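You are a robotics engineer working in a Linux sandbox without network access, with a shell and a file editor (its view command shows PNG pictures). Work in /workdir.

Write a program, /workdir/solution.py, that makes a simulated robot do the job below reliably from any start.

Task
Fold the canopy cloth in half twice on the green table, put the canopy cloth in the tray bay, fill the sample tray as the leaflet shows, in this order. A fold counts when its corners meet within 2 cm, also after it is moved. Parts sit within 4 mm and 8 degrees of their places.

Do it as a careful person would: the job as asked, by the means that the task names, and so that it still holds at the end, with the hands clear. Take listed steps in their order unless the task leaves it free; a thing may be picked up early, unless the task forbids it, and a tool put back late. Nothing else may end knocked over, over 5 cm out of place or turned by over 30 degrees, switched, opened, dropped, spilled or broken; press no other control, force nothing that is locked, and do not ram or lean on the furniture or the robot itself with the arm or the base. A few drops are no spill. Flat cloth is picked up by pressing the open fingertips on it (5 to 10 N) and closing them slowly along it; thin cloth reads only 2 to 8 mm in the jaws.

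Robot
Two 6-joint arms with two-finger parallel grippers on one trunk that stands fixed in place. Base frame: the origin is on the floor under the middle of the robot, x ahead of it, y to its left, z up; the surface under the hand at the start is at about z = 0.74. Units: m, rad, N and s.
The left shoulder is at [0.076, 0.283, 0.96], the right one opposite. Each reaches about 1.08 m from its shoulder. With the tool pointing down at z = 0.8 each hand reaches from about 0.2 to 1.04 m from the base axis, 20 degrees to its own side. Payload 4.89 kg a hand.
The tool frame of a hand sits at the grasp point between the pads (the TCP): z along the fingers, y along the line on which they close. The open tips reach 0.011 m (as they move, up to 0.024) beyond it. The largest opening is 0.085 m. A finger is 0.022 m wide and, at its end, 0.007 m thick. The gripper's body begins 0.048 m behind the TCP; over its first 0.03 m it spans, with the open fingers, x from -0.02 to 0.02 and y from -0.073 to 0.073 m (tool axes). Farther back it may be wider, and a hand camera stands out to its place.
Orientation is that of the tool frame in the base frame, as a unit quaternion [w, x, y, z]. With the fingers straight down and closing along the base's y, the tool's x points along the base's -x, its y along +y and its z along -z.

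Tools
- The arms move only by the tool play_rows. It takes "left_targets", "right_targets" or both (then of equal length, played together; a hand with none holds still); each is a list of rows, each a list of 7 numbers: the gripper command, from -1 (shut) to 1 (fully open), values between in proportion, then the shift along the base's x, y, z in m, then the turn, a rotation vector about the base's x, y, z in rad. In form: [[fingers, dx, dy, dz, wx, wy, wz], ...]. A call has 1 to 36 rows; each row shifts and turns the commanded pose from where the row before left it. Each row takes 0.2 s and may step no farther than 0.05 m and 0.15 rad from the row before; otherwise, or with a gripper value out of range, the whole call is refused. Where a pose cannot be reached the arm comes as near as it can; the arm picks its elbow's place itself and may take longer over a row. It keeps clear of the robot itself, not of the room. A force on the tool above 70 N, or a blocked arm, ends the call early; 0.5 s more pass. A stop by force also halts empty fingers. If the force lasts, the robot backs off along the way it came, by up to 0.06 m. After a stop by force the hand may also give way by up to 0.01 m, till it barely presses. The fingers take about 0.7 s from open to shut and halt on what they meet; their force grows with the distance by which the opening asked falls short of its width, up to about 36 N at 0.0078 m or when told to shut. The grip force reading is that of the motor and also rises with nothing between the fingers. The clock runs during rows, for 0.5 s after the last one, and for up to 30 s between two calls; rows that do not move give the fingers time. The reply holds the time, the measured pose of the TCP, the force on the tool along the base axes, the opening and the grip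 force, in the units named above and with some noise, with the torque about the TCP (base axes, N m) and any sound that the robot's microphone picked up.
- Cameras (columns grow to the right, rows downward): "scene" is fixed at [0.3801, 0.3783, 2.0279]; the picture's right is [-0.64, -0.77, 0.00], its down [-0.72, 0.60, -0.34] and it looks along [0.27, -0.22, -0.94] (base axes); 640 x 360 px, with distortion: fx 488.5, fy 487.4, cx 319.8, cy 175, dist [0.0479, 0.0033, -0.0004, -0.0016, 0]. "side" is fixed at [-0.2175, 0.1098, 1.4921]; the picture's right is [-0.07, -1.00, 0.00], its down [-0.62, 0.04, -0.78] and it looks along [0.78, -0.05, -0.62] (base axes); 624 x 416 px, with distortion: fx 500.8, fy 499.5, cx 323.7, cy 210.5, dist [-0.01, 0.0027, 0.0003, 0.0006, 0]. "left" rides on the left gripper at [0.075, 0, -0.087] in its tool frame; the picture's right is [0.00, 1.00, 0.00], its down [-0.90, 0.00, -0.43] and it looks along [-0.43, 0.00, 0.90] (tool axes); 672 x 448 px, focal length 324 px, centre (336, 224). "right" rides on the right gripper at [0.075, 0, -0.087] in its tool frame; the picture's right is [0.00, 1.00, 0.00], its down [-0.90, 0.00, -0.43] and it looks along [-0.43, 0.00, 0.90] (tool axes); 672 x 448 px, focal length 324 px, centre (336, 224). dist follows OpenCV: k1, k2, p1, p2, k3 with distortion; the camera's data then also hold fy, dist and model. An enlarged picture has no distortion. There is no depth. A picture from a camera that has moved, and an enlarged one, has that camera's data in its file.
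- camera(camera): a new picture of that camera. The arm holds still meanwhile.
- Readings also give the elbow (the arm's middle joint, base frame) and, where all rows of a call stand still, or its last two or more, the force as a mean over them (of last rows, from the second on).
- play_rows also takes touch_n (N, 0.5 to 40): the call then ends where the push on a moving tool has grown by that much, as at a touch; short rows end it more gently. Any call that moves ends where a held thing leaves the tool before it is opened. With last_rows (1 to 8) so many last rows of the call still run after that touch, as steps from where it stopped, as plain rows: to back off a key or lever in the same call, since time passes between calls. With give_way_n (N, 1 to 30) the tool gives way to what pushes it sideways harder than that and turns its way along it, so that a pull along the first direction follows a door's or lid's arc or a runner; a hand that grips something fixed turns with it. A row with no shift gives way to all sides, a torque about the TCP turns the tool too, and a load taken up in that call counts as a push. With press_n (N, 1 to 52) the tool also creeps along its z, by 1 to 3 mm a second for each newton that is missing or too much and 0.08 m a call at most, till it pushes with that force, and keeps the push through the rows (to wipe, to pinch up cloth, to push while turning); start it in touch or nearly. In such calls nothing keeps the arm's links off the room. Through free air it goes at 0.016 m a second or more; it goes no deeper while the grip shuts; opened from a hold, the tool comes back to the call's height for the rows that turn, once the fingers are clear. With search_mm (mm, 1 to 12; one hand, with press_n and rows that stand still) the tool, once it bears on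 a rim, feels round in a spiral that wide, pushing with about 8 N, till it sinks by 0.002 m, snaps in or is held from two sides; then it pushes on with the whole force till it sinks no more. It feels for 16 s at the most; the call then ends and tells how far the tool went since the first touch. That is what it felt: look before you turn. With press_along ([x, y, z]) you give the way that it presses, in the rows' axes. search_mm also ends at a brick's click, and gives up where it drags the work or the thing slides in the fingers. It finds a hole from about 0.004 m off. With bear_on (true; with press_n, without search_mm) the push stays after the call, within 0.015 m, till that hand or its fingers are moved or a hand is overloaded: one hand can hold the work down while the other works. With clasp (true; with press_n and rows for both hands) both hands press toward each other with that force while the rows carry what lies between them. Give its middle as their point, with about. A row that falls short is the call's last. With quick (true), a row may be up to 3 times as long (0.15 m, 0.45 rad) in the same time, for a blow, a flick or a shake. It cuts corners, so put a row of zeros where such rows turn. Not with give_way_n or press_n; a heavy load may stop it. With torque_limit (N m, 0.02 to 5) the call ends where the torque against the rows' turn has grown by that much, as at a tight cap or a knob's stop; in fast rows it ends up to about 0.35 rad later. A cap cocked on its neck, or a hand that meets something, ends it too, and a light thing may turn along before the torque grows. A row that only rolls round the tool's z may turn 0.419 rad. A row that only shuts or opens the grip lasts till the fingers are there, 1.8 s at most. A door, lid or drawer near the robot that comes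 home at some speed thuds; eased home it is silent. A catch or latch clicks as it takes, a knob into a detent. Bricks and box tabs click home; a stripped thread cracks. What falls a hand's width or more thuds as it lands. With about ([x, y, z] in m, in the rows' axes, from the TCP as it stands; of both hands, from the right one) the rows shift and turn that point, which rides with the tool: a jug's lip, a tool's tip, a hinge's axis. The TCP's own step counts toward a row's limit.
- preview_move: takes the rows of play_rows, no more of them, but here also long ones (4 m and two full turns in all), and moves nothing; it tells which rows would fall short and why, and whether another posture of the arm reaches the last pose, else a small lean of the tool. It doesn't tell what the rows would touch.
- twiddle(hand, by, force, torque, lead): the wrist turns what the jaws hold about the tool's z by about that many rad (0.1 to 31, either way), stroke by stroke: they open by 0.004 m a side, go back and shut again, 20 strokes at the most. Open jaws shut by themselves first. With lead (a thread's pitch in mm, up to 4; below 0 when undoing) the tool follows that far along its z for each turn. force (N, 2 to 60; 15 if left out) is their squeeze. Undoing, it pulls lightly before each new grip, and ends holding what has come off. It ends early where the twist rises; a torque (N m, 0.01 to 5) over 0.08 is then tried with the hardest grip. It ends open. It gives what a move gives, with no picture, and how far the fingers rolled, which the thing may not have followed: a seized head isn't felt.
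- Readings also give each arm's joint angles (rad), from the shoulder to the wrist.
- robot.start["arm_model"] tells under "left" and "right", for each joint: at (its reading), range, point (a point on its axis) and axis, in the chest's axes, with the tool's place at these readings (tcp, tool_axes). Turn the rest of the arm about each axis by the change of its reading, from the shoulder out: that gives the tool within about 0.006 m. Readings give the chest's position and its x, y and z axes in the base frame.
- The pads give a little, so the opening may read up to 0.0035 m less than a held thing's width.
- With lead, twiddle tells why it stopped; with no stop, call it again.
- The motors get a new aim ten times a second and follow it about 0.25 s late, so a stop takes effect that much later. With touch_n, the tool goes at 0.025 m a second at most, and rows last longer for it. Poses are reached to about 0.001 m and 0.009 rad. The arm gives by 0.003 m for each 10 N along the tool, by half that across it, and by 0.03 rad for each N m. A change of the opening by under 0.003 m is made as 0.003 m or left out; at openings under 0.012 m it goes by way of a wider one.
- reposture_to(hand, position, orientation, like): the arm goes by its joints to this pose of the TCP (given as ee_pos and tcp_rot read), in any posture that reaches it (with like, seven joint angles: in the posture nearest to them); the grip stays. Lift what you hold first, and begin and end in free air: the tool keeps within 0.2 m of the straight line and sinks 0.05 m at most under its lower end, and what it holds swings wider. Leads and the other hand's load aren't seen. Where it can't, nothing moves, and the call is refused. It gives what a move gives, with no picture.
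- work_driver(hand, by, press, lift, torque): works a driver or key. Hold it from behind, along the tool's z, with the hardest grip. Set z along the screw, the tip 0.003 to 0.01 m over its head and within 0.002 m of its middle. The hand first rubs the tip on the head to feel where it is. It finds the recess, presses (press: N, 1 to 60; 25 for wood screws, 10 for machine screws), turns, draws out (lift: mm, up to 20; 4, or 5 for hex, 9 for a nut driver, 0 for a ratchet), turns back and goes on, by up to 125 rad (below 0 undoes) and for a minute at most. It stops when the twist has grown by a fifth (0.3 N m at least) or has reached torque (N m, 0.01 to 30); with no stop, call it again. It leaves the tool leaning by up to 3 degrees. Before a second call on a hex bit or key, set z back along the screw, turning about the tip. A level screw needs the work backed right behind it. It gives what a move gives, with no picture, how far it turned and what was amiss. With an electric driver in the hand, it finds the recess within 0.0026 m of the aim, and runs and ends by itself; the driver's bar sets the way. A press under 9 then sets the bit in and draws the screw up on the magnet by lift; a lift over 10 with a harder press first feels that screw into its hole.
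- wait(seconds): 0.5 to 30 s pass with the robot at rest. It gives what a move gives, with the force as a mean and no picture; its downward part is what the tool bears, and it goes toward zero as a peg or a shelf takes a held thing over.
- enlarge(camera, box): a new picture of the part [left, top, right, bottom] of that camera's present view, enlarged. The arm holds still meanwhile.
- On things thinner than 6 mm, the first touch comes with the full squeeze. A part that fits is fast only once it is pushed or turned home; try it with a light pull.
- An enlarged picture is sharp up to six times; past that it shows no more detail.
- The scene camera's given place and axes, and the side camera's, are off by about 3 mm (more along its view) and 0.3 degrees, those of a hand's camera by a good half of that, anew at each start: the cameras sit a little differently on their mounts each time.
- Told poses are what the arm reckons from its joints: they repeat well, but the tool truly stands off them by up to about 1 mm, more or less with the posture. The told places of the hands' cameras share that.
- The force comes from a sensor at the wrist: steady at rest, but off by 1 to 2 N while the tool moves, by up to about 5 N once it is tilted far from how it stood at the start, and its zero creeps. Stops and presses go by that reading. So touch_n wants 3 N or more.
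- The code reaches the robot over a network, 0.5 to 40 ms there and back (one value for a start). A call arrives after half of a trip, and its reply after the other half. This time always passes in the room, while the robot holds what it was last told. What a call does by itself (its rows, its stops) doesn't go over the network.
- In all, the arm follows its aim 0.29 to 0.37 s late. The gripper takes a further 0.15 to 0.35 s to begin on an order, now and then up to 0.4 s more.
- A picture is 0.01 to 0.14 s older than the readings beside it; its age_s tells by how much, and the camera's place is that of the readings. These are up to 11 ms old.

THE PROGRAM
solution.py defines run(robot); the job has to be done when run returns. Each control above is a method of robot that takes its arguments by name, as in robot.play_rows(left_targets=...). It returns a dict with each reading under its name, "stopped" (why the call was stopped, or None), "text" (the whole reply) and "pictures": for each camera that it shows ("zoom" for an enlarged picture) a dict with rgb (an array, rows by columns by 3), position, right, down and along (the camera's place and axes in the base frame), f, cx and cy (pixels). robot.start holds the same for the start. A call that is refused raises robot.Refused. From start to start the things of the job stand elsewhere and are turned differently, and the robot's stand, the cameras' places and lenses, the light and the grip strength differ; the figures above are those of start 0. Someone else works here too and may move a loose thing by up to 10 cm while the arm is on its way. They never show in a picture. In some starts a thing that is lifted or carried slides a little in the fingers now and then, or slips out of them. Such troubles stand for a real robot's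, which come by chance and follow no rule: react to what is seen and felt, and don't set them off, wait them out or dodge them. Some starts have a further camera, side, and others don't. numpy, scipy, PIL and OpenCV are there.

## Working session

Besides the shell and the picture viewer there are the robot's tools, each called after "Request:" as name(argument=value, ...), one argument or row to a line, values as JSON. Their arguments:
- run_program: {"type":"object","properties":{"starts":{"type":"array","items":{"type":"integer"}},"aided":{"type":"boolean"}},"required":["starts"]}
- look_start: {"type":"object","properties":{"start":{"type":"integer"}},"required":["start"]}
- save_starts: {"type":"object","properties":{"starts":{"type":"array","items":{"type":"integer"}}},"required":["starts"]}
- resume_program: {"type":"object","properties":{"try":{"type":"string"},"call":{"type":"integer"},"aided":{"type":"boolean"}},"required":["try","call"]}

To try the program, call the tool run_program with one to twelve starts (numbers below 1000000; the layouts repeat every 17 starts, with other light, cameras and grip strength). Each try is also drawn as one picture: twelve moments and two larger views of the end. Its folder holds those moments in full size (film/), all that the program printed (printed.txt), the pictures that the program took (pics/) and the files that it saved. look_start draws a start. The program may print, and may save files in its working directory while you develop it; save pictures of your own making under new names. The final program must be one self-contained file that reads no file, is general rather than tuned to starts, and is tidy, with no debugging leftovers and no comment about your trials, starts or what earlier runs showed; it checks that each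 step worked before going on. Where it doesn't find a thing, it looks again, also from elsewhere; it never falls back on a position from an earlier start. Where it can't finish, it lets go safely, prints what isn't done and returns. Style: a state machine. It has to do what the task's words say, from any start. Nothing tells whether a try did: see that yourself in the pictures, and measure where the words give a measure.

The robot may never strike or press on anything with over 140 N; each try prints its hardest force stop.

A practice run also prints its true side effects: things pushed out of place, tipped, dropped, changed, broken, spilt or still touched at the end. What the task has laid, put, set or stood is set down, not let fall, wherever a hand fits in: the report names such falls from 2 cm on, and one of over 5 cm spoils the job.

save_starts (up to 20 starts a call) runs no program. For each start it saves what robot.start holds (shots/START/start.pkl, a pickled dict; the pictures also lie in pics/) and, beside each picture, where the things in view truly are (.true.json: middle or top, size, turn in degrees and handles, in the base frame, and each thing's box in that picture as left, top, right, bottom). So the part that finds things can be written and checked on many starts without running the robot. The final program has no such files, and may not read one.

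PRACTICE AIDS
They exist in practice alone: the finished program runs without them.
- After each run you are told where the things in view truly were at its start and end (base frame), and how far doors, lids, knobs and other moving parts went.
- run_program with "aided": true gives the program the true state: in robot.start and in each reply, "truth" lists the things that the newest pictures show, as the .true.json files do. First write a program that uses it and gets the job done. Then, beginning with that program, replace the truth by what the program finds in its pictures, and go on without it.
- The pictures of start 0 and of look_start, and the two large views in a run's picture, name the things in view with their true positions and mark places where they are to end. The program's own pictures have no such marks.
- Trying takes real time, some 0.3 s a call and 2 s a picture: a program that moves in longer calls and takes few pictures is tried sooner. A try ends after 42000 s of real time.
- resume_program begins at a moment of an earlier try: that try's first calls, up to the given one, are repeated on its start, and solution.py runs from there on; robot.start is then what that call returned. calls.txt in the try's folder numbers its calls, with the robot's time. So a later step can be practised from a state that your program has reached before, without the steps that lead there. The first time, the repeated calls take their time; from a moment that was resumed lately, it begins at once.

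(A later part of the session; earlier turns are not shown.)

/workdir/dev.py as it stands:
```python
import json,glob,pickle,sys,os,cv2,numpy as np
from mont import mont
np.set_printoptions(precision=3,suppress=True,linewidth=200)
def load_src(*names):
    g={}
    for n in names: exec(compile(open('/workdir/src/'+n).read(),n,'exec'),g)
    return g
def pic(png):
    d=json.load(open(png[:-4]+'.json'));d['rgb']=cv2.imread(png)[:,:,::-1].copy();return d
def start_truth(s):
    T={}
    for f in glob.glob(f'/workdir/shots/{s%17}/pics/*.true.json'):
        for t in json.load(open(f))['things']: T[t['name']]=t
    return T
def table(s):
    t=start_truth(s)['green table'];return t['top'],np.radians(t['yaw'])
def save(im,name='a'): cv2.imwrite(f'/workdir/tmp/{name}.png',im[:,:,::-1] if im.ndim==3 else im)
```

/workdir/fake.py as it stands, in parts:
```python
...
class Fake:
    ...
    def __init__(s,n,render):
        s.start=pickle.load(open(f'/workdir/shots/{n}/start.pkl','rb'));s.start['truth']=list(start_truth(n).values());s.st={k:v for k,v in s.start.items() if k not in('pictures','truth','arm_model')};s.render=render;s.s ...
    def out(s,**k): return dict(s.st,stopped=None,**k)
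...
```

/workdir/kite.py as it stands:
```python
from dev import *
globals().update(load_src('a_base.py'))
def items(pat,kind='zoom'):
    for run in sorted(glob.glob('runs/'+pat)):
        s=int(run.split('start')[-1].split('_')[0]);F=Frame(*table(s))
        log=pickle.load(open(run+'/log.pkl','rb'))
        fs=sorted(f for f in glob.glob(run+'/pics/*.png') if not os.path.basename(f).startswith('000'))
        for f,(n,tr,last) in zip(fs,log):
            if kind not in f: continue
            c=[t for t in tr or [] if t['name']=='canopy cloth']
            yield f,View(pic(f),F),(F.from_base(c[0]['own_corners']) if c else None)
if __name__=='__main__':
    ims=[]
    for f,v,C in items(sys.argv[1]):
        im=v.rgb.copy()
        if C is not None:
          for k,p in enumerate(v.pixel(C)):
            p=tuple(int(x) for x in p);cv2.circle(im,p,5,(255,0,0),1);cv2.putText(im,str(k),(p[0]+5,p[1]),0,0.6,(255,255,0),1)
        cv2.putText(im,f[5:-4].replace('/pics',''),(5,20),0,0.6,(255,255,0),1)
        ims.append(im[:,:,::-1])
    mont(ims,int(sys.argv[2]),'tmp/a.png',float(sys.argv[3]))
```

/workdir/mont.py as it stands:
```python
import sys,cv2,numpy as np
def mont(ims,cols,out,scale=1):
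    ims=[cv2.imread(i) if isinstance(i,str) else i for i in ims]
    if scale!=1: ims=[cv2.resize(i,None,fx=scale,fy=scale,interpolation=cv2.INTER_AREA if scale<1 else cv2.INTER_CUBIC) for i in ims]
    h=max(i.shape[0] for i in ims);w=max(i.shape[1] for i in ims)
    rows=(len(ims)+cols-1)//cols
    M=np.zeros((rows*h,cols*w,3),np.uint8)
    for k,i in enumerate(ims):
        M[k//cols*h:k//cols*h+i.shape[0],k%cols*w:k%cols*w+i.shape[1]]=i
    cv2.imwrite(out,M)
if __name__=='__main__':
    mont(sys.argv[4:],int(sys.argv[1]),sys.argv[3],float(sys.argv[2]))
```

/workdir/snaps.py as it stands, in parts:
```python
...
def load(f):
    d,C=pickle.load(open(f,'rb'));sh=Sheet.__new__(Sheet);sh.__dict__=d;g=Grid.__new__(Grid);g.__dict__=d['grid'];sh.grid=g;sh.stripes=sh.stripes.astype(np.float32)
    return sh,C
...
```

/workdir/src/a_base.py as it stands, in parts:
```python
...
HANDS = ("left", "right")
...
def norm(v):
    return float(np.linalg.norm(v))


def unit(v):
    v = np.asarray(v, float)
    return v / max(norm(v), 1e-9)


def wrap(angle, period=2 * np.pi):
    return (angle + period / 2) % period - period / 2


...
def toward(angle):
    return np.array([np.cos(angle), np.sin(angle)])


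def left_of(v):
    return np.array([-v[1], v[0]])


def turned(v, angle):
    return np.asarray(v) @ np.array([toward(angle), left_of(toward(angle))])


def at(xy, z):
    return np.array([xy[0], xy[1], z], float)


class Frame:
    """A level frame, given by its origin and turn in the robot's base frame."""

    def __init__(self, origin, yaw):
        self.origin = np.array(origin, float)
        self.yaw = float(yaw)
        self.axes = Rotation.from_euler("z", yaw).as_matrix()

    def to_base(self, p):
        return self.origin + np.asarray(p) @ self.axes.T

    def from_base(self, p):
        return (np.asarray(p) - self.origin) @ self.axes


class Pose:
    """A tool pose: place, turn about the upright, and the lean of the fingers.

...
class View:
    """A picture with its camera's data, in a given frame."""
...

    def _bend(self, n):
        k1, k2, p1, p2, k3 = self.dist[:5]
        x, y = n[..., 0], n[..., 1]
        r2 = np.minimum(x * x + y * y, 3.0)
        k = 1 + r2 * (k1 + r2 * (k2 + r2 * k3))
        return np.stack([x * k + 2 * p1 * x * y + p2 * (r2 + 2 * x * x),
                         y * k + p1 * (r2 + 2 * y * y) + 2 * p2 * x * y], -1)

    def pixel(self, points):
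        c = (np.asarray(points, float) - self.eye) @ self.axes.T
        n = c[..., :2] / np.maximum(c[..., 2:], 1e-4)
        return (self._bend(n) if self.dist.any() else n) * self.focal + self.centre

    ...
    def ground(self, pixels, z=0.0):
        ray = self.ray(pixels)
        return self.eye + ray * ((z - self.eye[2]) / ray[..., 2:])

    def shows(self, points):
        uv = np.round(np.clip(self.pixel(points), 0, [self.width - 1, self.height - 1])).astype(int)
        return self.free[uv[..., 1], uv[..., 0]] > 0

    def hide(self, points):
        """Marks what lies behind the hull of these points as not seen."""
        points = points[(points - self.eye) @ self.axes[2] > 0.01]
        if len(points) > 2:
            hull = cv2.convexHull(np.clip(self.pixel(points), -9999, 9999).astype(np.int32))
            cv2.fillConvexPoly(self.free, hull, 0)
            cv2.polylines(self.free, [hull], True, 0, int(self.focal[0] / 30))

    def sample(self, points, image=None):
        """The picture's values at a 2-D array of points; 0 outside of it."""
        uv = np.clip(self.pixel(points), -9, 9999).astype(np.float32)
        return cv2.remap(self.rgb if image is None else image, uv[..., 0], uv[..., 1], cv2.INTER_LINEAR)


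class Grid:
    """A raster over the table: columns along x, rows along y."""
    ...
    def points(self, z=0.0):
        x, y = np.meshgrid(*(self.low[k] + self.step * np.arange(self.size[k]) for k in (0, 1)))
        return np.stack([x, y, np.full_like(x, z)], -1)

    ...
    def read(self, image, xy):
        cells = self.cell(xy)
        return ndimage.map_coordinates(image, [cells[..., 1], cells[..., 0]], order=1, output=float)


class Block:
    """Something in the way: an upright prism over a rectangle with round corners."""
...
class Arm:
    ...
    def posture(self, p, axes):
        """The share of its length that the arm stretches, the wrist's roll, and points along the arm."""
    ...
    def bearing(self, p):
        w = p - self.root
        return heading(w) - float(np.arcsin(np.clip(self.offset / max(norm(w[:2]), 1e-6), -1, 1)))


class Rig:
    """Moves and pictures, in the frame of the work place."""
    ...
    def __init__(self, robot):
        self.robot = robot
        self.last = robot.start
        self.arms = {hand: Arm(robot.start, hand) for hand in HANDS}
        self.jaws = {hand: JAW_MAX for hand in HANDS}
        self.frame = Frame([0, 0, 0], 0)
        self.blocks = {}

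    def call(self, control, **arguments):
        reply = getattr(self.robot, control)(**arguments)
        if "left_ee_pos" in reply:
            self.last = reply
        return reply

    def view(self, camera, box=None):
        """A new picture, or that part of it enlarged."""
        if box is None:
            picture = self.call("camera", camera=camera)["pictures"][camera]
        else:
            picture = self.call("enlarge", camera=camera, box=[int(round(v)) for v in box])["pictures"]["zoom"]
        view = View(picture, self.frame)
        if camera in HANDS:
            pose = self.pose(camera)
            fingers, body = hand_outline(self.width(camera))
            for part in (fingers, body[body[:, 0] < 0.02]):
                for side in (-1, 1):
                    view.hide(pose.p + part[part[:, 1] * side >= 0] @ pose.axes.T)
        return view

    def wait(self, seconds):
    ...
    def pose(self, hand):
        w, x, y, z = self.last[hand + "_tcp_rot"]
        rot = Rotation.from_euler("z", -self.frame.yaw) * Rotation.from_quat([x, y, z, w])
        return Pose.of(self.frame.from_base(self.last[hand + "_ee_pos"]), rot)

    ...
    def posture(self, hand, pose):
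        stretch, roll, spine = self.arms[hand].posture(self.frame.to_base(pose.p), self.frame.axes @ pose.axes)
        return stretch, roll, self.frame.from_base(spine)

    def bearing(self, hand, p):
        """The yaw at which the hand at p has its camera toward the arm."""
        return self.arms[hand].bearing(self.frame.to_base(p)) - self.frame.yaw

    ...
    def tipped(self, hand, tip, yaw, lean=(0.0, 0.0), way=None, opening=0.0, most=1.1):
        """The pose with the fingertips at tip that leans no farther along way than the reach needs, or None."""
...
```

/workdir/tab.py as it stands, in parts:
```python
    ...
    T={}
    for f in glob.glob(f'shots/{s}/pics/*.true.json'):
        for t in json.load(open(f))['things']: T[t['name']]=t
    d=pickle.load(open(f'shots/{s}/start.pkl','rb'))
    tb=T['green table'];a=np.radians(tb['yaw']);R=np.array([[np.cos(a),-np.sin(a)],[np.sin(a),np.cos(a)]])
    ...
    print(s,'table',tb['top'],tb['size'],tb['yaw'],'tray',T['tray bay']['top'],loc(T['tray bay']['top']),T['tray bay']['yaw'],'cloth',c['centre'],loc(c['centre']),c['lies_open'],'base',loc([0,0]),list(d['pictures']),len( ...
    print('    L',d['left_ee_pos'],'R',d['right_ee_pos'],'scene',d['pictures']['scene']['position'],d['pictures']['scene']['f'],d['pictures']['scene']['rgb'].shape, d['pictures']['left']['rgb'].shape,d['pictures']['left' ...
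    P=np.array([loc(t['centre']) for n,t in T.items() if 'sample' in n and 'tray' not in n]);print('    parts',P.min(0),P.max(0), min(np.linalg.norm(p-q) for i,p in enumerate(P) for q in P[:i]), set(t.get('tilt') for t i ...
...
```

```bash
cd /workdir && python3 - <<'E'
from kite import *
S=[17,19,21,22,24,27,30,33,35,40,45,48,57,66,5,6]
ims=[]
for s in S:
    st=pickle.load(open(f'shots/{s}/start.pkl','rb'));v=View(st['pictures']['scene'],Frame([0,0,.74],0))
    g=Grid([0,-.8],[1.6,.9],.005);im=v.sample(g.points(0))[::-1,:,::-1].copy();cv2.putText(im,str(s),(5,20),0,.7,(0,255,255),2);ims.append(im)
    T={}
    for f in glob.glob(f'shots/{s}/pics/*.true.json'):
        for t in json.load(open(f))['things']: T[t['name']]=t
    T0=start_truth(s)
    d=[round(float(np.abs(np.array(T[k].get('top',T[k].get('centre')))-T0[k].get('top',T0[k].get('centre'))).max()),3) for k in T if k in T0]
    print(s,max(d),list(st['pictures']),np.round(v.eye,2),np.array(st['left_ee_pos']),np.array(st['right_ee_pos']))
mont(ims,4,'tmp/a.png',1)
E
```

```text
17 0.0 ['scene', 'right', 'left', 'side'] [0.43 0.71 1.61] [0.602 0.302 1.054] [ 0.621 -0.182  0.994]
19 0.0 ['scene', 'right', 'left', 'side'] [0.42 0.13 1.29] [0.548 0.119 1.005] [ 0.57  -0.432  1.079]
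21 0.001 ['scene', 'right', 'left', 'side'] [1.06 0.24 1.35] [0.638 0.261 1.018] [ 0.691 -0.3    0.994]
22 0.001 ['scene', 'right', 'left', 'side'] [0.56 0.49 1.34] [0.636 0.346 1.042] [ 0.661 -0.173  1.005]
24 0.0 ['scene', 'right', 'left', 'side'] [0.47 0.37 1.32] [0.583 0.264 0.996] [ 0.596 -0.179  1.043]
27 0.0 ['scene', 'right', 'left', 'side'] [0.5  0.36 1.29] [0.548 0.121 1.014] [ 0.705 -0.379  1.027]
30 0.001 ['scene', 'right', 'left', 'side'] [0.51 0.19 1.34] [0.548 0.118 0.979] [ 0.645 -0.337  1.064]
33 0.0 ['scene', 'right', 'left', 'side'] [0.79 0.27 1.36] [0.574 0.275 1.028] [ 0.713 -0.301  1.   ]
35 0.0 ['scene', 'right', 'left', 'side'] [0.35 0.43 1.57] [0.605 0.303 1.064] [ 0.685 -0.325  1.046]
40 0.001 ['scene', 'right', 'left', 'side'] [ 1.05 -0.17  1.33] [0.634 0.104 1.037] [ 0.657 -0.443  1.037]
45 0.0 ['scene', 'right', 'left', 'side'] [0.48 0.02 1.28] [0.552 0.239 1.076] [ 0.663 -0.334  0.979]
48 0.0 ['scene', 'right', 'left', 'side'] [1.06 0.06 1.33] [0.649 0.345 1.057] [ 0.659 -0.209  1.004]
57 0.001 ['scene', 'right', 'left', 'side'] [0.48 0.1  1.29] [0.606 0.167 1.044] [ 0.653 -0.458  0.99 ]
66 0.0 ['scene', 'right', 'left', 'side'] [0.35 0.25 1.28] [0.575 0.348 1.019] [ 0.567 -0.203  1.077]
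5 0.0 ['scene', 'right', 'left', 'side'] [0.41 0.39 1.3 ] [0.632 0.38  0.993] [ 0.671 -0.12   0.985]
6 0.0 ['scene', 'right', 'left', 'side'] [0.8  0.01 1.36] [0.556 0.073 1.055] [ 0.52  -0.429  1.034]
```

View /workdir/tmp/a.png

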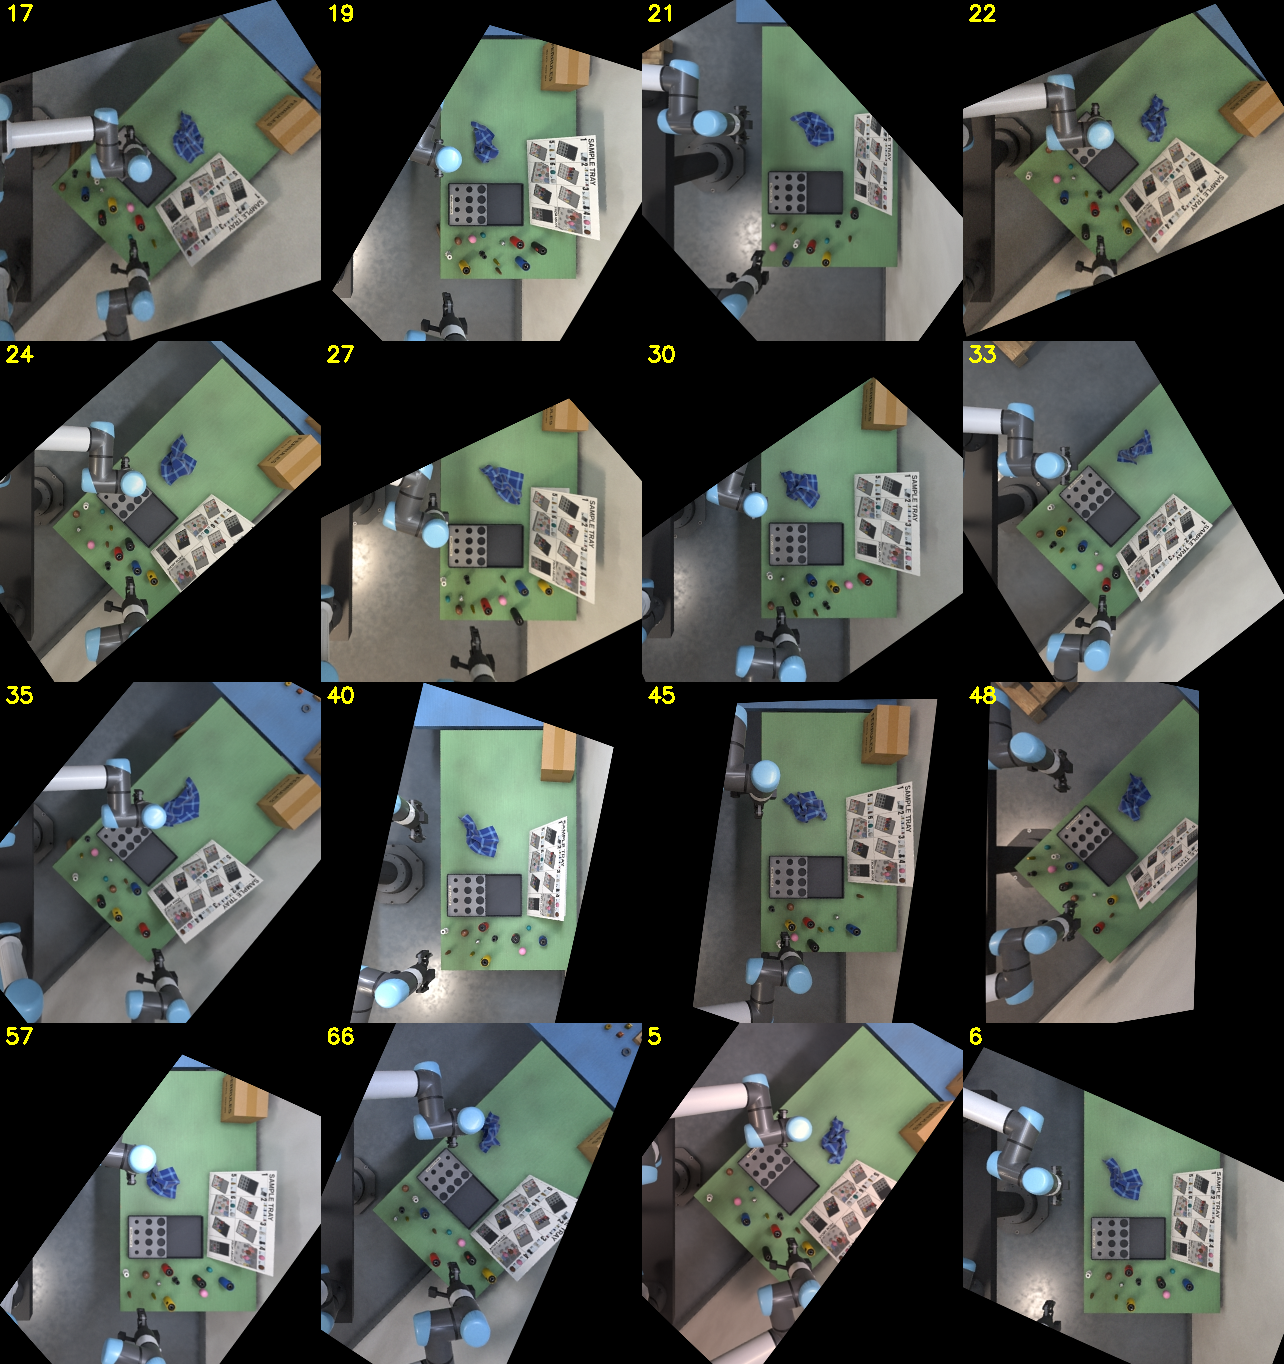

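```bash
cd /workdir && ls runs/015_start13/pics/*.png runs/002*/pics/*.png runs/003*/pics/*.png runs/004*/pics/*.png | tr '\n' ' '; python3 - <<'E'
from kite import *
# reach of parts
for s in range(17):
    st=pickle.load(open(f'shots/{s}/start.pkl','rb'))
    class R: start=st
    rig=Rig(R);rig.frame=Frame(*table(s));T=start_truth(s);o=[]
    for n,t in T.items():
        if 'sample' in n and 'tray' not in n:
            p=rig.frame.from_base(t['centre']);l=[]
            for h in HANDS:
                q=rig.tipped(h,at(p,max(2*p[2]-0.028,0.01)),rig.bearing(h,p));l.append(9 if q is None else norm(q.lean))
            if l[1]>0: o.append('%s(%.2f,%.2f) L%.2f R%.2f'%(n.split()[0][:3]+n.split()[2][:3],*p[:2],*l))
    holes=[max(rig.posture(h,Pose([x,-0.14,0.12],0))[0] for x in (0.15,0.3)) for h in HANDS]
    print(s,len([n for n in T if 'sample' in n]),round(np.degrees(rig.frame.yaw)),np.round(holes,2),o)
E
```

```text
runs/002_start0/pics/000_left.png runs/002_start0/pics/000_right.png runs/002_start0/pics/000_scene.png runs/002_start0/pics/000_side.png runs/002_start0/pics/001_zoom.png runs/002_start0/pics/002_zoom.png runs/002_start4/pics/000_left.png runs/002_start4/pics/000_right.png runs/002_start4/pics/000_scene.png runs/002_start4/pics/000_side.png runs/002_start4/pics/001_zoom.png runs/002_start4/pics/002_zoom.png runs/003_start4/pics/000_left.png runs/003_start4/pics/000_right.png runs/003_start4/pics/000_scene.png runs/003_start4/pics/000_side.png runs/003_start4/pics/005_right.png runs/003_start4/pics/006_zoom.png runs/003_start4/pics/007_zoom.png runs/003_start4/pics/008_zoom.png runs/003_start4/pics/009_zoom.png runs/003_start4/pics/010_zoom.png runs/003_start4/pics/011_zoom.png runs/003_start4/pics/013_right.png runs/003_start4/pics/014_zoom.png runs/003_start4/pics/015_zoom.png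 runs/003_start4/pics/016_zoom.png runs/003_start4/pics/017_zoom.png runs/003_start4/pics/018_zoom.png runs/003_start4/pics/019_zoom.png runs/003_start4/pics/020_zoom.png runs/003_start4/pics/021_zoom.png runs/003_start4/pics/022_zoom.png runs/003_start4/pics/023_zoom.png runs/003_start4/pics/024_zoom.png runs/003_start4/pics/025_zoom.png runs/004_start4/pics/000_left.png runs/004_start4/pics/000_right.png runs/004_start4/pics/000_scene.png runs/004_start4/pics/000_side.png runs/004_start4/pics/002_left.png runs/004_start4/pics/009_left.png runs/004_start4/pics/011_left.png runs/004_start4/pics/015_scene.png runs/004_start4/pics/017_right.png runs/004_start4/pics/018_side.png runs/004_start4/pics/027_left.png runs/004_start4/pics/028_scene.png runs/015_start13/pics/000_left.png runs/015_start13/pics/000_right.png runs/015_start13/pics/000_scene.png runs/015_start13/pics/000_side.png runs/015_start13/pics/002_side.png runs/015_start13/pics/006_zoom.png runs/015_start13/pics/009_zoom.png runs/015_start13/pics/013_zoom.png runs/015_start13/pics/017_zoom.png runs/015_start13/pics/021_zoom.png runs/015_start13/pics/024_side.png runs/015_start13/pics/025_scene.png runs/015_start13/pics/027_right.png runs/015_start13/pics/030_right.png runs/015_start13/pics/032_right.png runs/015_start13/pics/035_right.png runs/015_start13/pics/037_right.png 0 13 -135 [0.75 0.94] []
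1 13 -135 [0.75 0.94] []
2 13 -90 [1.05 0.9 ] ['redhan(0.40,0.03) L9.00 R0.04', 'blahan(0.43,0.13) L9.00 R0.44', 'bluhan(0.50,0.05) L9.00 R0.12']
3 13 -135 [0.75 0.94] []
4 12 -90 [1.02 0.93] ['blahan(0.32,0.12) L9.00 R0.56', 'blarun(0.38,0.04) L9.00 R0.12', 'brofer(0.45,0.10) L9.00 R0.32']
5 13 -135 [0.72 1.  ] []
6 12 -90 [1.09 0.87] ['blahan(0.43,0.04) L9.00 R0.04', 'bluhan(0.44,0.17) L9.00 R0.64', 'pinkno(0.50,0.07) L9.00 R0.16', 'teafin(0.39,0.10) L9.00 R0.32']
7 13 -135 [0.75 0.94] []
8 12 -135 [0.75 0.94] []
9 13 -135 [0.75 0.94] []
10 12 -90 [1.05 0.9 ] ['bluhan(0.42,0.05) L9.00 R0.12', 'yelhan(0.41,0.16) L9.00 R0.64']
11 13 -90 [1.02 0.93] ['bluhan(0.48,0.10) L9.00 R0.32', 'brofer(0.32,0.14) L9.00 R0.72', 'silfin(0.42,0.03) L9.00 R0.08']
12 13 -90 [1.09 0.87] ['bluhan(0.41,0.16) L9.00 R0.60', 'yelhan(0.45,0.03) L9.00 R0.04']
13 13 -90 [1.05 0.9 ] ['redhan(0.39,0.16) L9.00 R0.64', 'pinkno(0.43,0.09) L9.00 R0.28']
14 13 -135 [0.75 0.94] []
15 13 -135 [0.75 0.94] []
16 13 -135 [0.75 0.94] []
```

```bash
cd /workdir && python3 mont.py 2 1 tmp/a.png runs/015_start13/pics/{027,030,035,037}_right.png; python3 mont.py 4 0.5 tmp/b.png runs/003_start4/pics/0{14,15,16,17,18,19,20,21,22,23,24,25}_zoom.png; python3 - <<'E'
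import cv2,numpy as np
a=cv2.imread('/workdir/tmp/a.png');b=cv2.imread('/workdir/tmp/b.png');w=max(a.shape[1],b.shape[1])
cv2.imwrite('/workdir/tmp/c.png',np.vstack([np.pad(i,((0,0),(0,w-i.shape[1]),(0,0))) for i in (a,b)]))
E
```

```text
(no output)
```

View /workdir/tmp/c.png

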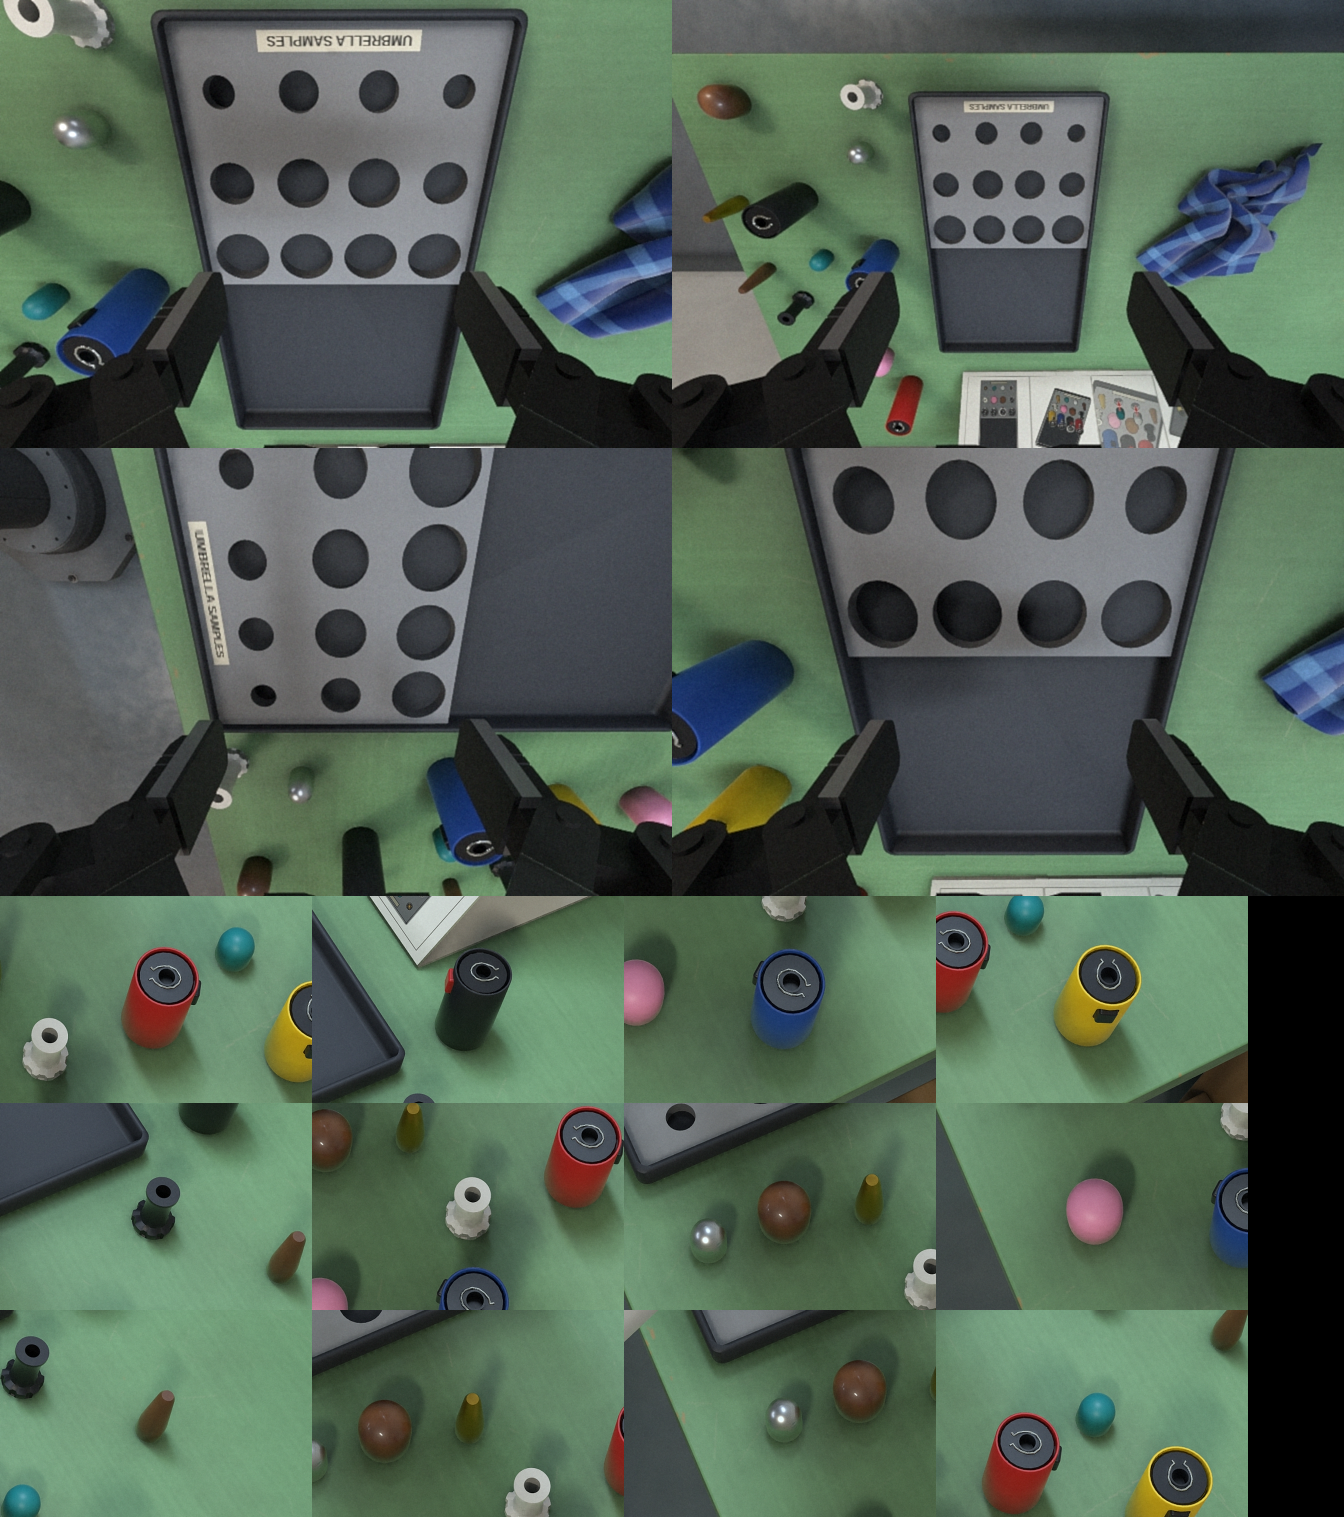

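```bash
cd /workdir && python3 - <<'E'
import re
s=open('src/a_base.py').read()
s=s.replace('import cv2\n','import copy\n\nimport cv2\n',1)
s=s.replace('''    def from_base(self, p):
        return (np.asarray(p) - self.origin) @ self.axes
''','''    def from_base(self, p):
        return (np.asarray(p) - self.origin) @ self.axes

    def nudged(self, x, y, yaw, z=0.0):
        return Frame(self.origin + [x, y, z], self.yaw + yaw)
''')
s=s.replace('"""A level frame, given by its origin and turn in the robot\'s base frame."""','"""A level frame, given by its origin and turn in the frame that it is based on."""')
s=s.replace('''    def _bend(self, n):''','''    def remounted(self, error):
        """The same picture from a camera that is shifted and turned by error, in its own axes."""
        view = copy.copy(self)
        view.eye = self.eye + error[:3] @ self.axes
        view.axes = Rotation.from_rotvec(error[3:]).as_matrix() @ self.axes
        return view

    def _bend(self, n):''')
s=s.replace('''        self.blocks = {}

''','''        self.mounts = {hand: np.zeros(6) for hand in HANDS}
        self.blocks = {}

''',1)
s=s.replace('''                    view.hide(pose.p + part[part[:, 1] * side >= 0] @ pose.axes.T)
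''','''                    view.hide(pose.p + part[part[:, 1] * side >= 0] @ pose.axes.T)
            view = view.remounted(self.mounts[camera])
''')
open('src/a_base.py','w').write(s)
E
cat > src/b_scene.py <<'E'


# ---------------------------------------------------------------- seeing the table and the tray

TABLE_HEIGHT = 0.74
TABLE = np.array([1.18, 0.66])
FRONT = -TABLE[1] / 2
TRAY = np.array([0.212, 0.37])
RIM, PLATE, FLOOR = 0.024, 0.018, 0.005
BAY = np.array([0.0, 0.092])
BAY_SIZE = np.array([0.2, 0.174])
SOCKETS = [(np.array([x, y]), width / 2)
           for y, widths in ((-0.023, (0.041, 0.041)), (-0.083, (0.031, 0.0364)), (-0.143, (0.02, 0.025)))
           for x, width in zip((-0.075, -0.025, 0.025, 0.075), widths + widths[::-1])]


def log_colours(rgb, blur=0.0):
    rgb = rgb.astype(np.float32)
    return np.log((cv2.GaussianBlur(rgb, (0, 0), blur) if blur else rgb) + 4)


def greenness(rgb):
    """About 1 on the table's own colour, 0 on anything else."""
    red, green, blue = log_colours(rgb, 0.7).transpose(2, 0, 1)
    excess = green - np.maximum(red, blue)
    level = np.median(excess[excess > 0.1]) if (excess > 0.1).any() else 1.0
    return np.clip(excess / level, 0, 1).astype(np.float32)


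def brightness(rgb):
    return np.sqrt(rgb.astype(np.float32).mean(-1) / 255)


def inside(points, size, centre=(0.0, 0.0)):
    return (np.abs(np.asarray(points)[..., :2] - centre) <= np.asarray(size) / 2).all(-1)


def locate(grid, layers, reach, yaws):
    """Where, and how turned, stencils fit best on maps; layers are (map, stencil). Gives (score, xy, yaw)."""
    reach = round(reach / grid.step) * grid.step
    points = Grid([-reach] * 2, [reach] * 2, grid.step).points()[..., :2]
    best = (-np.inf, None, 0.0)
    for yaw in yaws:
        score = 0
        for image, stencil in layers:
            weights = stencil(turned(points, -yaw)).astype(np.float32)
            score = score + cv2.filter2D(image.astype(np.float32), -1, weights / np.abs(weights).sum(),
                                         borderType=cv2.BORDER_CONSTANT)
        _, top, _, cell = cv2.minMaxLoc(score)
        if top > best[0]:
            best = (top, grid.place(cell), yaw)
    return best


class Edges:
    """Points on the edges of a thing, in its own frame, with normals toward the brighter side."""

    def __init__(self, points, normals):
        self.points, self.normals = np.array(points), np.array(normals)

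    @staticmethod
    def line(start, end, z, count):
        """A straight edge that is brighter on its left."""
        normal = at(left_of(unit(np.subtract(end, start))), 0)
        return Edges(np.linspace(at(start, z), at(end, z), count), [normal] * count)

    @staticmethod
    def ring(centre, radius, z, count=24):
        normals = np.array([at(toward(angle), 0) for angle in np.arange(count) * 2 * np.pi / count])
        return Edges(at(centre, z) + radius * normals, normals)

    @staticmethod
    def joined(pieces):
        return Edges(np.vstack([e.points for e in pieces]), np.vstack([e.normals for e in pieces]))

    def find(self, view, image, frame, reach, least):
        """The edges that the picture shows within reach of where the frame has them, with their pixels."""
        steps = np.linspace(-reach, reach, 41)
        probes = frame.to_base(self.points[:, None] + steps[:, None] * self.normals[:, None])
        pixel_step = np.median(np.linalg.norm(np.diff(view.pixel(probes), axis=1), axis=-1))
        blur = max(1.0, 1.0 / pixel_step)
        slope = ndimage.gaussian_filter1d(view.sample(probes, image), blur, axis=1, order=1, mode="nearest")
        rows, peak = np.arange(len(slope)), slope[:, 1:-1].argmax(1) + 1
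        before, top, after = (slope[rows, peak + k] for k in (-1, 0, 1))
        good = view.shows(probes).all(1) & (top * blur * 2.5 > least) & (top > np.maximum(before, after))
        shift = np.clip((after - before) / np.maximum(2 * (2 * top - before - after), 1e-9), -1, 1)
        spots = self.points + (steps[peak] + shift * (steps[1] - steps[0]))[:, None] * self.normals
        return Edges(self.points[good], self.normals[good]), view.pixel(frame.to_base(spots[good]))

    def misfit(self, view, pixels, frame):
        heights = frame.origin[2] + self.points[:, 2:]
        return ((frame.from_base(view.ground(pixels, heights)) - self.points) * self.normals).sum(1)


def align(frame, view, layers, reaches, tolerance):
    """Fits the frame to edges; layers are (edges, image, least step). Gives it with the number that fit."""
    misfit = np.array([])
    for reach in reaches:
        found = [edges.find(view, image, frame, reach, least) for edges, image, least in layers]
        edges, pixels = Edges.joined([e for e, _ in found]), np.vstack([p for _, p in found])
        if len(pixels) < 10:
            return frame, 0
        fit = optimize.least_squares(
            lambda v: np.append(edges.misfit(view, pixels, frame.nudged(*v)), 0.02 * v * [1, 1, 0.1]),
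            np.zeros(3), loss="cauchy", f_scale=max(tolerance / 2, reach / 8))
        frame, misfit = frame.nudged(*fit.x), fit.fun[:-3]
    return frame, int((np.abs(misfit) < tolerance).sum())


def find_table(views):
    """The frame at the middle of the table's top, y away from the robot, or None."""
    grid = Grid([-0.4, -1.2], [2.0, 1.2], 0.008)
    points = grid.points(TABLE_HEIGHT)
    evidence = sum(view.shows(points) * np.where(view.sample(points, greenness(view.rgb)) > 0.5, 1.0, -0.4)
                   for view in views)
    layers = [(evidence, lambda p: inside(p, TABLE))]
    _, _, yaw = locate(grid, layers, 0.69, np.radians(np.arange(0, 180, 3)))
    score, xy, yaw = locate(grid, layers, 0.69, yaw + np.radians(np.arange(-2, 2.1, 0.5)))
    if score < 0.15:
        return None
    return Frame(at(xy, TABLE_HEIGHT), wrap(yaw + np.pi * (xy @ left_of(toward(yaw)) < 0)))


def table_error(view):
    """How the table's edges lie off the view's frame, or None if too little of them is seen."""
    x, y = TABLE / 2
    corners = [(-x, y), (-x, -y), (x, -y), (x, y)]
    edges = Edges.joined([Edges.line(a, b, 0.0, int(norm(np.subtract(a, b)) * 100)) for a, b in zip(corners, corners[1:])])
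    hidden_side = ((view.eye - edges.points) * edges.normals).sum(1) > -0.02
    edges = Edges(edges.points[hidden_side], edges.normals[hidden_side])
    frame, count = align(Frame([0, 0, 0], 0), view, [(edges, greenness(view.rgb), 0.3)], (0.025, 0.01), 0.002)
    return frame if count >= 25 else None


def find_leaflet(view):
    """Blocks for the standing leaflet, which leans back from its foot; none if it is not seen."""
    grid = Grid(-TABLE / 2, TABLE / 2, 0.004)
    points = grid.points()
    colours = log_colours(view.sample(points), 0.7)
    table = view.shows(points) & (view.sample(points, greenness(view.rgb)) > 0.7)
    paper = view.shows(points) & (np.ptp(colours, axis=-1) < 0.25) & (colours[..., 0] > np.median(colours[table][:, 0]) + 0.15)
    labels, count = ndimage.label(ndimage.binary_opening(ndimage.binary_fill_holes(paper), iterations=2) & (points[..., 1] > 0))
    sizes = np.bincount(labels.ravel(), minlength=2)[1:]
    if sizes.max() * grid.step ** 2 < 0.004:
        return {}
    x, y = points[labels == sizes.argmax() + 1][:, :2].T
    foot = np.percentile(y, 0.5) - 0.003
    left, right = np.percentile(x[y < foot + 0.03], [0, 100]) + [-0.01, 0.01]
    return {f"leaflet {k}": Block([(left + right) / 2, foot + back + 0.1], [right - left, 0.2], top)
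            for k, (back, top) in enumerate(((0.0, 0.07), (0.035, 0.14), (0.07, 0.27)))}


class Tray:
    """Where the sample tray lies, and which of its sockets are still open."""

    def __init__(self):
        self.frame = None
        self.open = set(range(len(SOCKETS)))

    def place(self, xy, z=0.0):
        return self.frame.to_base(at(xy, z))

    def block(self):
        return Block(self.frame.origin, TRAY, RIM, self.frame.yaw)

    def plate_edges(self):
        label = [(-0.049, -0.1615), (-0.049, -0.1745), (0.049, -0.1745), (0.049, -0.1615)]
        return Edges.joined([Edges.ring(*SOCKETS[k], PLATE) for k in self.open]
                            + [Edges.line((0.09, 0.005), (-0.09, 0.005), PLATE, 36)]
                            + [Edges.line(a, b, PLATE, 8) for a, b in zip(label, label[1:] + label[:1])])

    def rim_edges(self, view):
        x, y = TRAY / 2 - 0.001
        sides = []
        for start, end in (((-x, 0.01 - y), (-x, y - 0.01)), ((x, y - 0.01), (x, 0.01 - y)),
                           ((x - 0.01, -y), (0.01 - x, -y))):
            side = Edges.line(start, end, 0.0, 16)
            if (self.frame.from_base(view.eye) - side.points[0]) @ side.normals[0] < 0:
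                side.points[:, 2] = RIM - 0.001
            sides.append(side)
        return Edges.joined(sides)

    def search(self, view):
        """Looks for the tray all over the table."""
        grid = Grid(-TABLE / 2 - 0.03, TABLE / 2, 0.004)
        points = grid.points(PLATE)
        seen = view.shows(points)
        green = seen * (2 * view.sample(points, greenness(view.rgb)) - 1)
        light = view.sample(points, brightness(view.rgb))
        detail = seen * np.clip((light - cv2.GaussianBlur(light, (0, 0), 5)) / 0.06, -1, 1)

        def outline(p):
            return 3.0 * (inside(p, TRAY + 0.04) & ~inside(p, TRAY + 0.01)) - inside(p, TRAY)

        def plate(p):
            holes = sum(np.linalg.norm(p - SOCKETS[k][0], axis=-1) < SOCKETS[k][1] for k in self.open)
            return inside(p, (0.2, 0.18), (0, -0.085)) - 2.5 * holes - inside(p, (0.2, 0.03), (0, 0.02))

        _, xy, yaw = locate(grid, [(green, outline), (detail, plate)], 0.24, np.radians(np.arange(-180, 180, 4)))
        known, self.frame = self.frame, Frame(at(xy, 0), yaw)
        if self.follow(view, (0.01, 0.005, 0.003)):
            return True
        self.frame = known
        return False

    def follow(self, view, reaches=(0.005, 0.0025)):
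        """Refines the tray's place; False if the picture does not show it near where it was."""
        light, green = brightness(view.rgb), greenness(view.rgb)
        plate = self.plate_edges()
        frame, count = align(self.frame, view, [(plate, light, 0.04), (self.rim_edges(view), green, 0.3)], reaches, 0.001)
        if count < max(30, 0.45 * view.shows(frame.to_base(plate.points)).sum()):
            return False
        self.frame = frame
        return True

    def calibrate(self, views):
        """How the camera of these views truly sits on its mount, from how they show the sockets."""
        rings = Edges.joined([Edges.ring(*SOCKETS[k], PLATE) for k in self.open])
        found = [(view, *rings.find(view, brightness(view.rgb), self.frame, 0.003, 0.04))
                 for view in views if self.follow(view, (0.008, 0.004))]
        if len(found) < 3:
            return np.zeros(6)
        spread = np.array([0.002] * 3 + [0.004] * 3 + [0.02, 0.02, 0.05, 0.001])

        def misfit(v):
            frame = self.frame.nudged(*v[6:])
            return np.concatenate([edges.misfit(view.remounted(v[:6]), pixels, frame) / 0.0015
                                   for view, edges, pixels in found] + [v / spread])

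        fit = optimize.least_squares(misfit, np.zeros(10), x_scale=spread, loss="soft_l1")
        self.frame = self.frame.nudged(*fit.x[6:9])
        return fit.x[:6]
E
cat > t_scene.py <<'E'
from dev import *
import time
globals().update(load_src('a_base.py','b_scene.py'))
for s in sorted(map(int,os.listdir('shots'))):
    st=pickle.load(open(f'shots/{s}/start.pkl','rb'));t=time.time()
    F=find_table([View(st['pictures']['scene'],Frame([0,0,0],0))]);T=Frame(*table(s))
    v=View(st['pictures']['scene'],F);e=table_error(v);G=F if e is None else Frame(F.to_base(e.origin),F.yaw+e.yaw)
    v=View(st['pictures']['scene'],T);L=find_leaflet(v);b=L.get('leaflet 0');tr=Tray();ok=tr.search(v)
    f=lambda F:'%4.0f %4.0f %4.1f'%(*T.from_base(F.origin)[:2]*1000,np.degrees(wrap(F.yaw-T.yaw)))
    print(s,f(F),'|',f(G) if e else None,'|',b and np.round([*(b.centre-b.half),b.centre[0]+b.half[0]],2),ok and (tr.frame.origin[:2]*1000).round(),round(time.time()-t,1))
E
python3 t_scene.py
```

```text
0   -9   -8  0.0 |  -19   -8  0.1 | [-0.08  0.11  0.31] [ 221. -111.] 1.3
1   19  -13  0.5 |   22  -13  0.4 | [-0.01  0.1   0.39] [ 235. -116.] 1.3
2   14  -12  0.5 |   16  -12  0.3 | [-0.11  0.09  0.34] [ 230. -114.] 1.2
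3   19  -13  0.5 |   17  -13  0.3 | [-0.1   0.1   0.35] [ 232. -115.] 1.3
4   16  -12  0.0 |   16  -12  0.1 | [-0.17  0.12  0.28] [ 228. -117.] 1.4
5    6  -15 -0.5 |   10  -15  0.1 | [-0.12  0.12  0.33] [ 226. -116.] 1.3
6   20  -12  0.5 |   20  -10  0.1 | [-0.1   0.1   0.35] [ 232. -115.] 1.3
7   -9  -19 -0.5 |  -12  -19  0.1 | [-0.1   0.09  0.26] [ 222. -119.] 1.3
8   19   -2 -1.0 |   13   -2 -0.6 | [0.   0.12 0.46] [ 225. -110.] 1.3
9    8  -13  1.0 |    9  -14  0.4 | [-0.12  0.11  0.33] [ 225. -118.] 1.3
10   22  -12  0.5 |   18  -13  0.2 | [-0.07  0.09  0.38] [ 232. -119.] 1.4
11   -0   -4  0.5 |    2   -7  0.4 | [-0.36 -0.    0.03] [ 218. -116.] 1.4
12   12  -12  0.5 |   10  -12  0.2 | [-0.38 -0.    0.04] [ 223. -118.] 1.3
13    6  -12 -0.5 |    8  -12  0.5 | [-0.14  0.12  0.31] [ 225. -119.] 1.3
14    2   -8  1.0 |   -0  -14 -0.5 | [-0.28 -0.    0.09] [ 215. -120.] 1.3
15    2  -19  0.5 |    0  -19  0.1 | [-0.1   0.09  0.35] False 1.3
16    8   -2  0.0 |   10   -4  0.1 | [-0.2   0.    0.02] [ 224. -111.] 1.4
17   -4  -13  0.5 |   -6  -13  0.4 | [-0.11  0.11  0.32] False 1.3
19   14  -20 -0.5 |   12  -20  0.2 | [-0.1   0.09  0.34] [ 227. -122.] 1.3
21    8  -12  0.0 |    4  -13 -0.1 | [-0.18  0.12  0.27] [ 218. -121.] 1.4
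22    6  -15  0.5 |   18  -15 -0.1 | [-0.11  0.11  0.34] False 1.4
24   -9   -8  0.5 |  -15   -8  0.0 | [-0.1   0.1   0.35] [ 223. -112.] 1.4
27   14  -12 -0.5 |   13  -12 -0.0 | [-0.07  0.1   0.39] [ 226. -123.] 1.3
30    6  -20  0.0 |    5  -20  0.5 | [-0.14  0.12  0.31] [ 219. -124.] 1.3
33    8  -13  0.5 |    8   -7 -0.3 | [-0.1   0.11  0.36] [ 222. -111.] 1.3
35    2  -19  0.5 |    3  -19  0.3 | [-0.03  0.09  0.36] [ 218. -121.] 1.3
40   12  -12  0.0 |   11  -14  0.1 | [-0.12  0.09  0.34] [ 224. -121.] 1.3
45    8  -20 -0.5 | None | [-0.18  0.08  0.27] [ 232. -124.] 1.3
48    2   -8  0.0 |    8  -11 -0.0 | [-0.2   0.08  0.26] [ 225. -119.] 1.3
57   12  -12 -0.5 |   11  -12  0.1 | [-0.11  0.1   0.34] [ 225. -119.] 1.3
66    2   -8  0.0 |   -4   -8  0.1 | [-0.1   0.09  0.35] [ 229. -115.] 1.4
```

```bash
cd /workdir && cat > t2.py <<'E'
from dev import *
globals().update(load_src('a_base.py','b_scene.py'))
def edgeoff(v,a,b):
    e=Edges.line(a,b,0,40);f,p=e.find(v,greenness(v.rgb),Frame([0,0,0],0),0.03,0.3)
    return (round(np.median(f.misfit(v,p,Frame([0,0,0],0)))*1000,1),len(p)) if len(p)>5 else None
for f in ['runs/015_start13/pics/030_right.png','runs/015_start13/pics/032_right.png']+[f'shots/{s}/pics/000_scene.png' for s in (4,6,21,40,48,13)]+[f'shots/{s}/pics/000_right.png' for s in (0,1,4,13)]:
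    s=int(f.split('/')[1].split('start')[-1]);v=View(pic(f),Frame(*table(s)));x,y=.59,.33
    print(f,v.eye.round(2),[edgeoff(v,a,b) for a,b in (((-x,-y),(x,-y)),((x,-y),(x,y)),((x,y),(-x,y)),((-x,y),(-x,-y)))])
V=[View(pic(f'runs/015_start13/pics/0{n}_right.png'),Frame(*table(13))) for n in (27,30,32,35,37)]
tr=Tray()
for v in V: print(tr.search(v),tr.frame and (tr.frame.origin*1000,np.degrees(tr.frame.yaw)))
m=tr.calibrate(V);print(m*1000)
for v in V:
    v=v.remounted(m);ok=tr.follow(v);o=[]
    for e,im,l in ((tr.plate_edges(),brightness(v.rgb),.04),(tr.rim_edges(v),greenness(v.rgb),.3)):
        n=len(e.points);groups=[(0,288),(288,324),(324,332),(332,340),(340,348),(348,356)] if n>100 else [(0,16),(16,32),(32,48)]
        for a,b in groups:
            g,p=Edges(e.points[a:b],e.normals[a:b]).find(v,im,tr.frame,.004,l);o.append(round(np.median(g.misfit(v,p,tr.frame))*1000,1) if len(p) else None)
    print(ok,tr.frame.origin*1000,round(np.degrees(tr.frame.yaw),2),*o)
E
python3 t2.py
```

```text
runs/015_start13/pics/030_right.png [ 0.22 -0.32  0.39] [(np.float64(-13.1), 23), (np.float64(-7.9), 21), None, None]
runs/015_start13/pics/032_right.png [ 0.28 -0.2   0.24] [(np.float64(-12.2), 14), None, None, None]
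shots/4/pics/000_scene.png [ 0.   -0.47  1.3 ] [(np.float64(-14.5), 26), (np.float64(-16.1), 37), (np.float64(-14.1), 13), (np.float64(-11.4), 20)]
shots/6/pics/000_scene.png [ 0.05 -0.14  1.36] [(np.float64(-10.0), 36), (np.float64(-19.7), 40), (np.float64(-14.4), 9), None]
shots/21/pics/000_scene.png [-0.08  0.12  1.35] [(np.float64(-12.3), 38), (np.float64(-4.1), 36), (np.float64(-7.2), 20), (np.float64(-21.7), 7)]
shots/40/pics/000_scene.png [0.23 0.11 1.33] [(np.float64(-14.3), 40), (np.float64(-10.7), 36), (np.float64(-6.0), 25), (np.float64(-14.1), 30)]
shots/48/pics/000_scene.png [-0.03  0.17  1.33] [(np.float64(-10.5), 40), (np.float64(-7.9), 36), (np.float64(-6.7), 20), None]
shots/13/pics/000_scene.png [ 0.13 -0.54  1.3 ] [(np.float64(-16.2), 27), (np.float64(-8.8), 40), (np.float64(-4.8), 15), (np.float64(-8.4), 32)]
shots/0/pics/000_right.png [ 0.55 -0.1   0.35] [None, (np.float64(-8.0), 26), (np.float64(-2.5), 11), None]
shots/1/pics/000_right.png [ 0.49 -0.    0.39] [None, (np.float64(-7.9), 17), (np.float64(-11.2), 11), None]
shots/4/pics/000_right.png [ 0.51 -0.46  0.41] [(np.float64(-18.8), 16), (np.float64(-11.4), 34), None, None]
shots/13/pics/000_right.png [ 0.48 -0.52  0.36] [(np.float64(-24.8), 17), (np.float64(-7.5), 26), None, None]
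True (array([ 223.854, -119.108,    0.   ]), np.float64(0.045796080673028955))
True (array([ 223.802, -119.79 ,    0.   ]), np.float64(0.03753153532683959))
True (array([ 226.611, -118.782,    0.   ]), np.float64(0.05635527319459347))
True (array([ 223.69 , -116.266,    0.   ]), np.float64(0.04032146551738219))
True (array([ 223.848, -119.214,    0.   ]), np.float64(0.0660339987577106))
[-1.156  0.752  0.718  2.699  0.469  0.095]
True [ 225.13  -117.542    0.   ] 0.05 -0.1 1.7 0.8 -2.1 0.8 3.7 1.0 0.6 1.6
True [ 225.141 -117.779    0.   ] 0.03 -0.4 1.2 0.7 -2.0 0.6 3.3 0.5 0.3 0.5
True [ 225.054 -117.508    0.   ] 0.05 -0.1 1.6 0.5 -2.5 0.7 3.7 1.1 None 1.8
True [ 225.258 -117.544    0.   ] 0.04 -0.1 1.6 0.9 -2.5 0.4 3.7 None 0.5 1.7
True [ 225.102 -117.729    0.   ] 0.07 -0.1 1.8 None None None None 1.0 0.7 None
```

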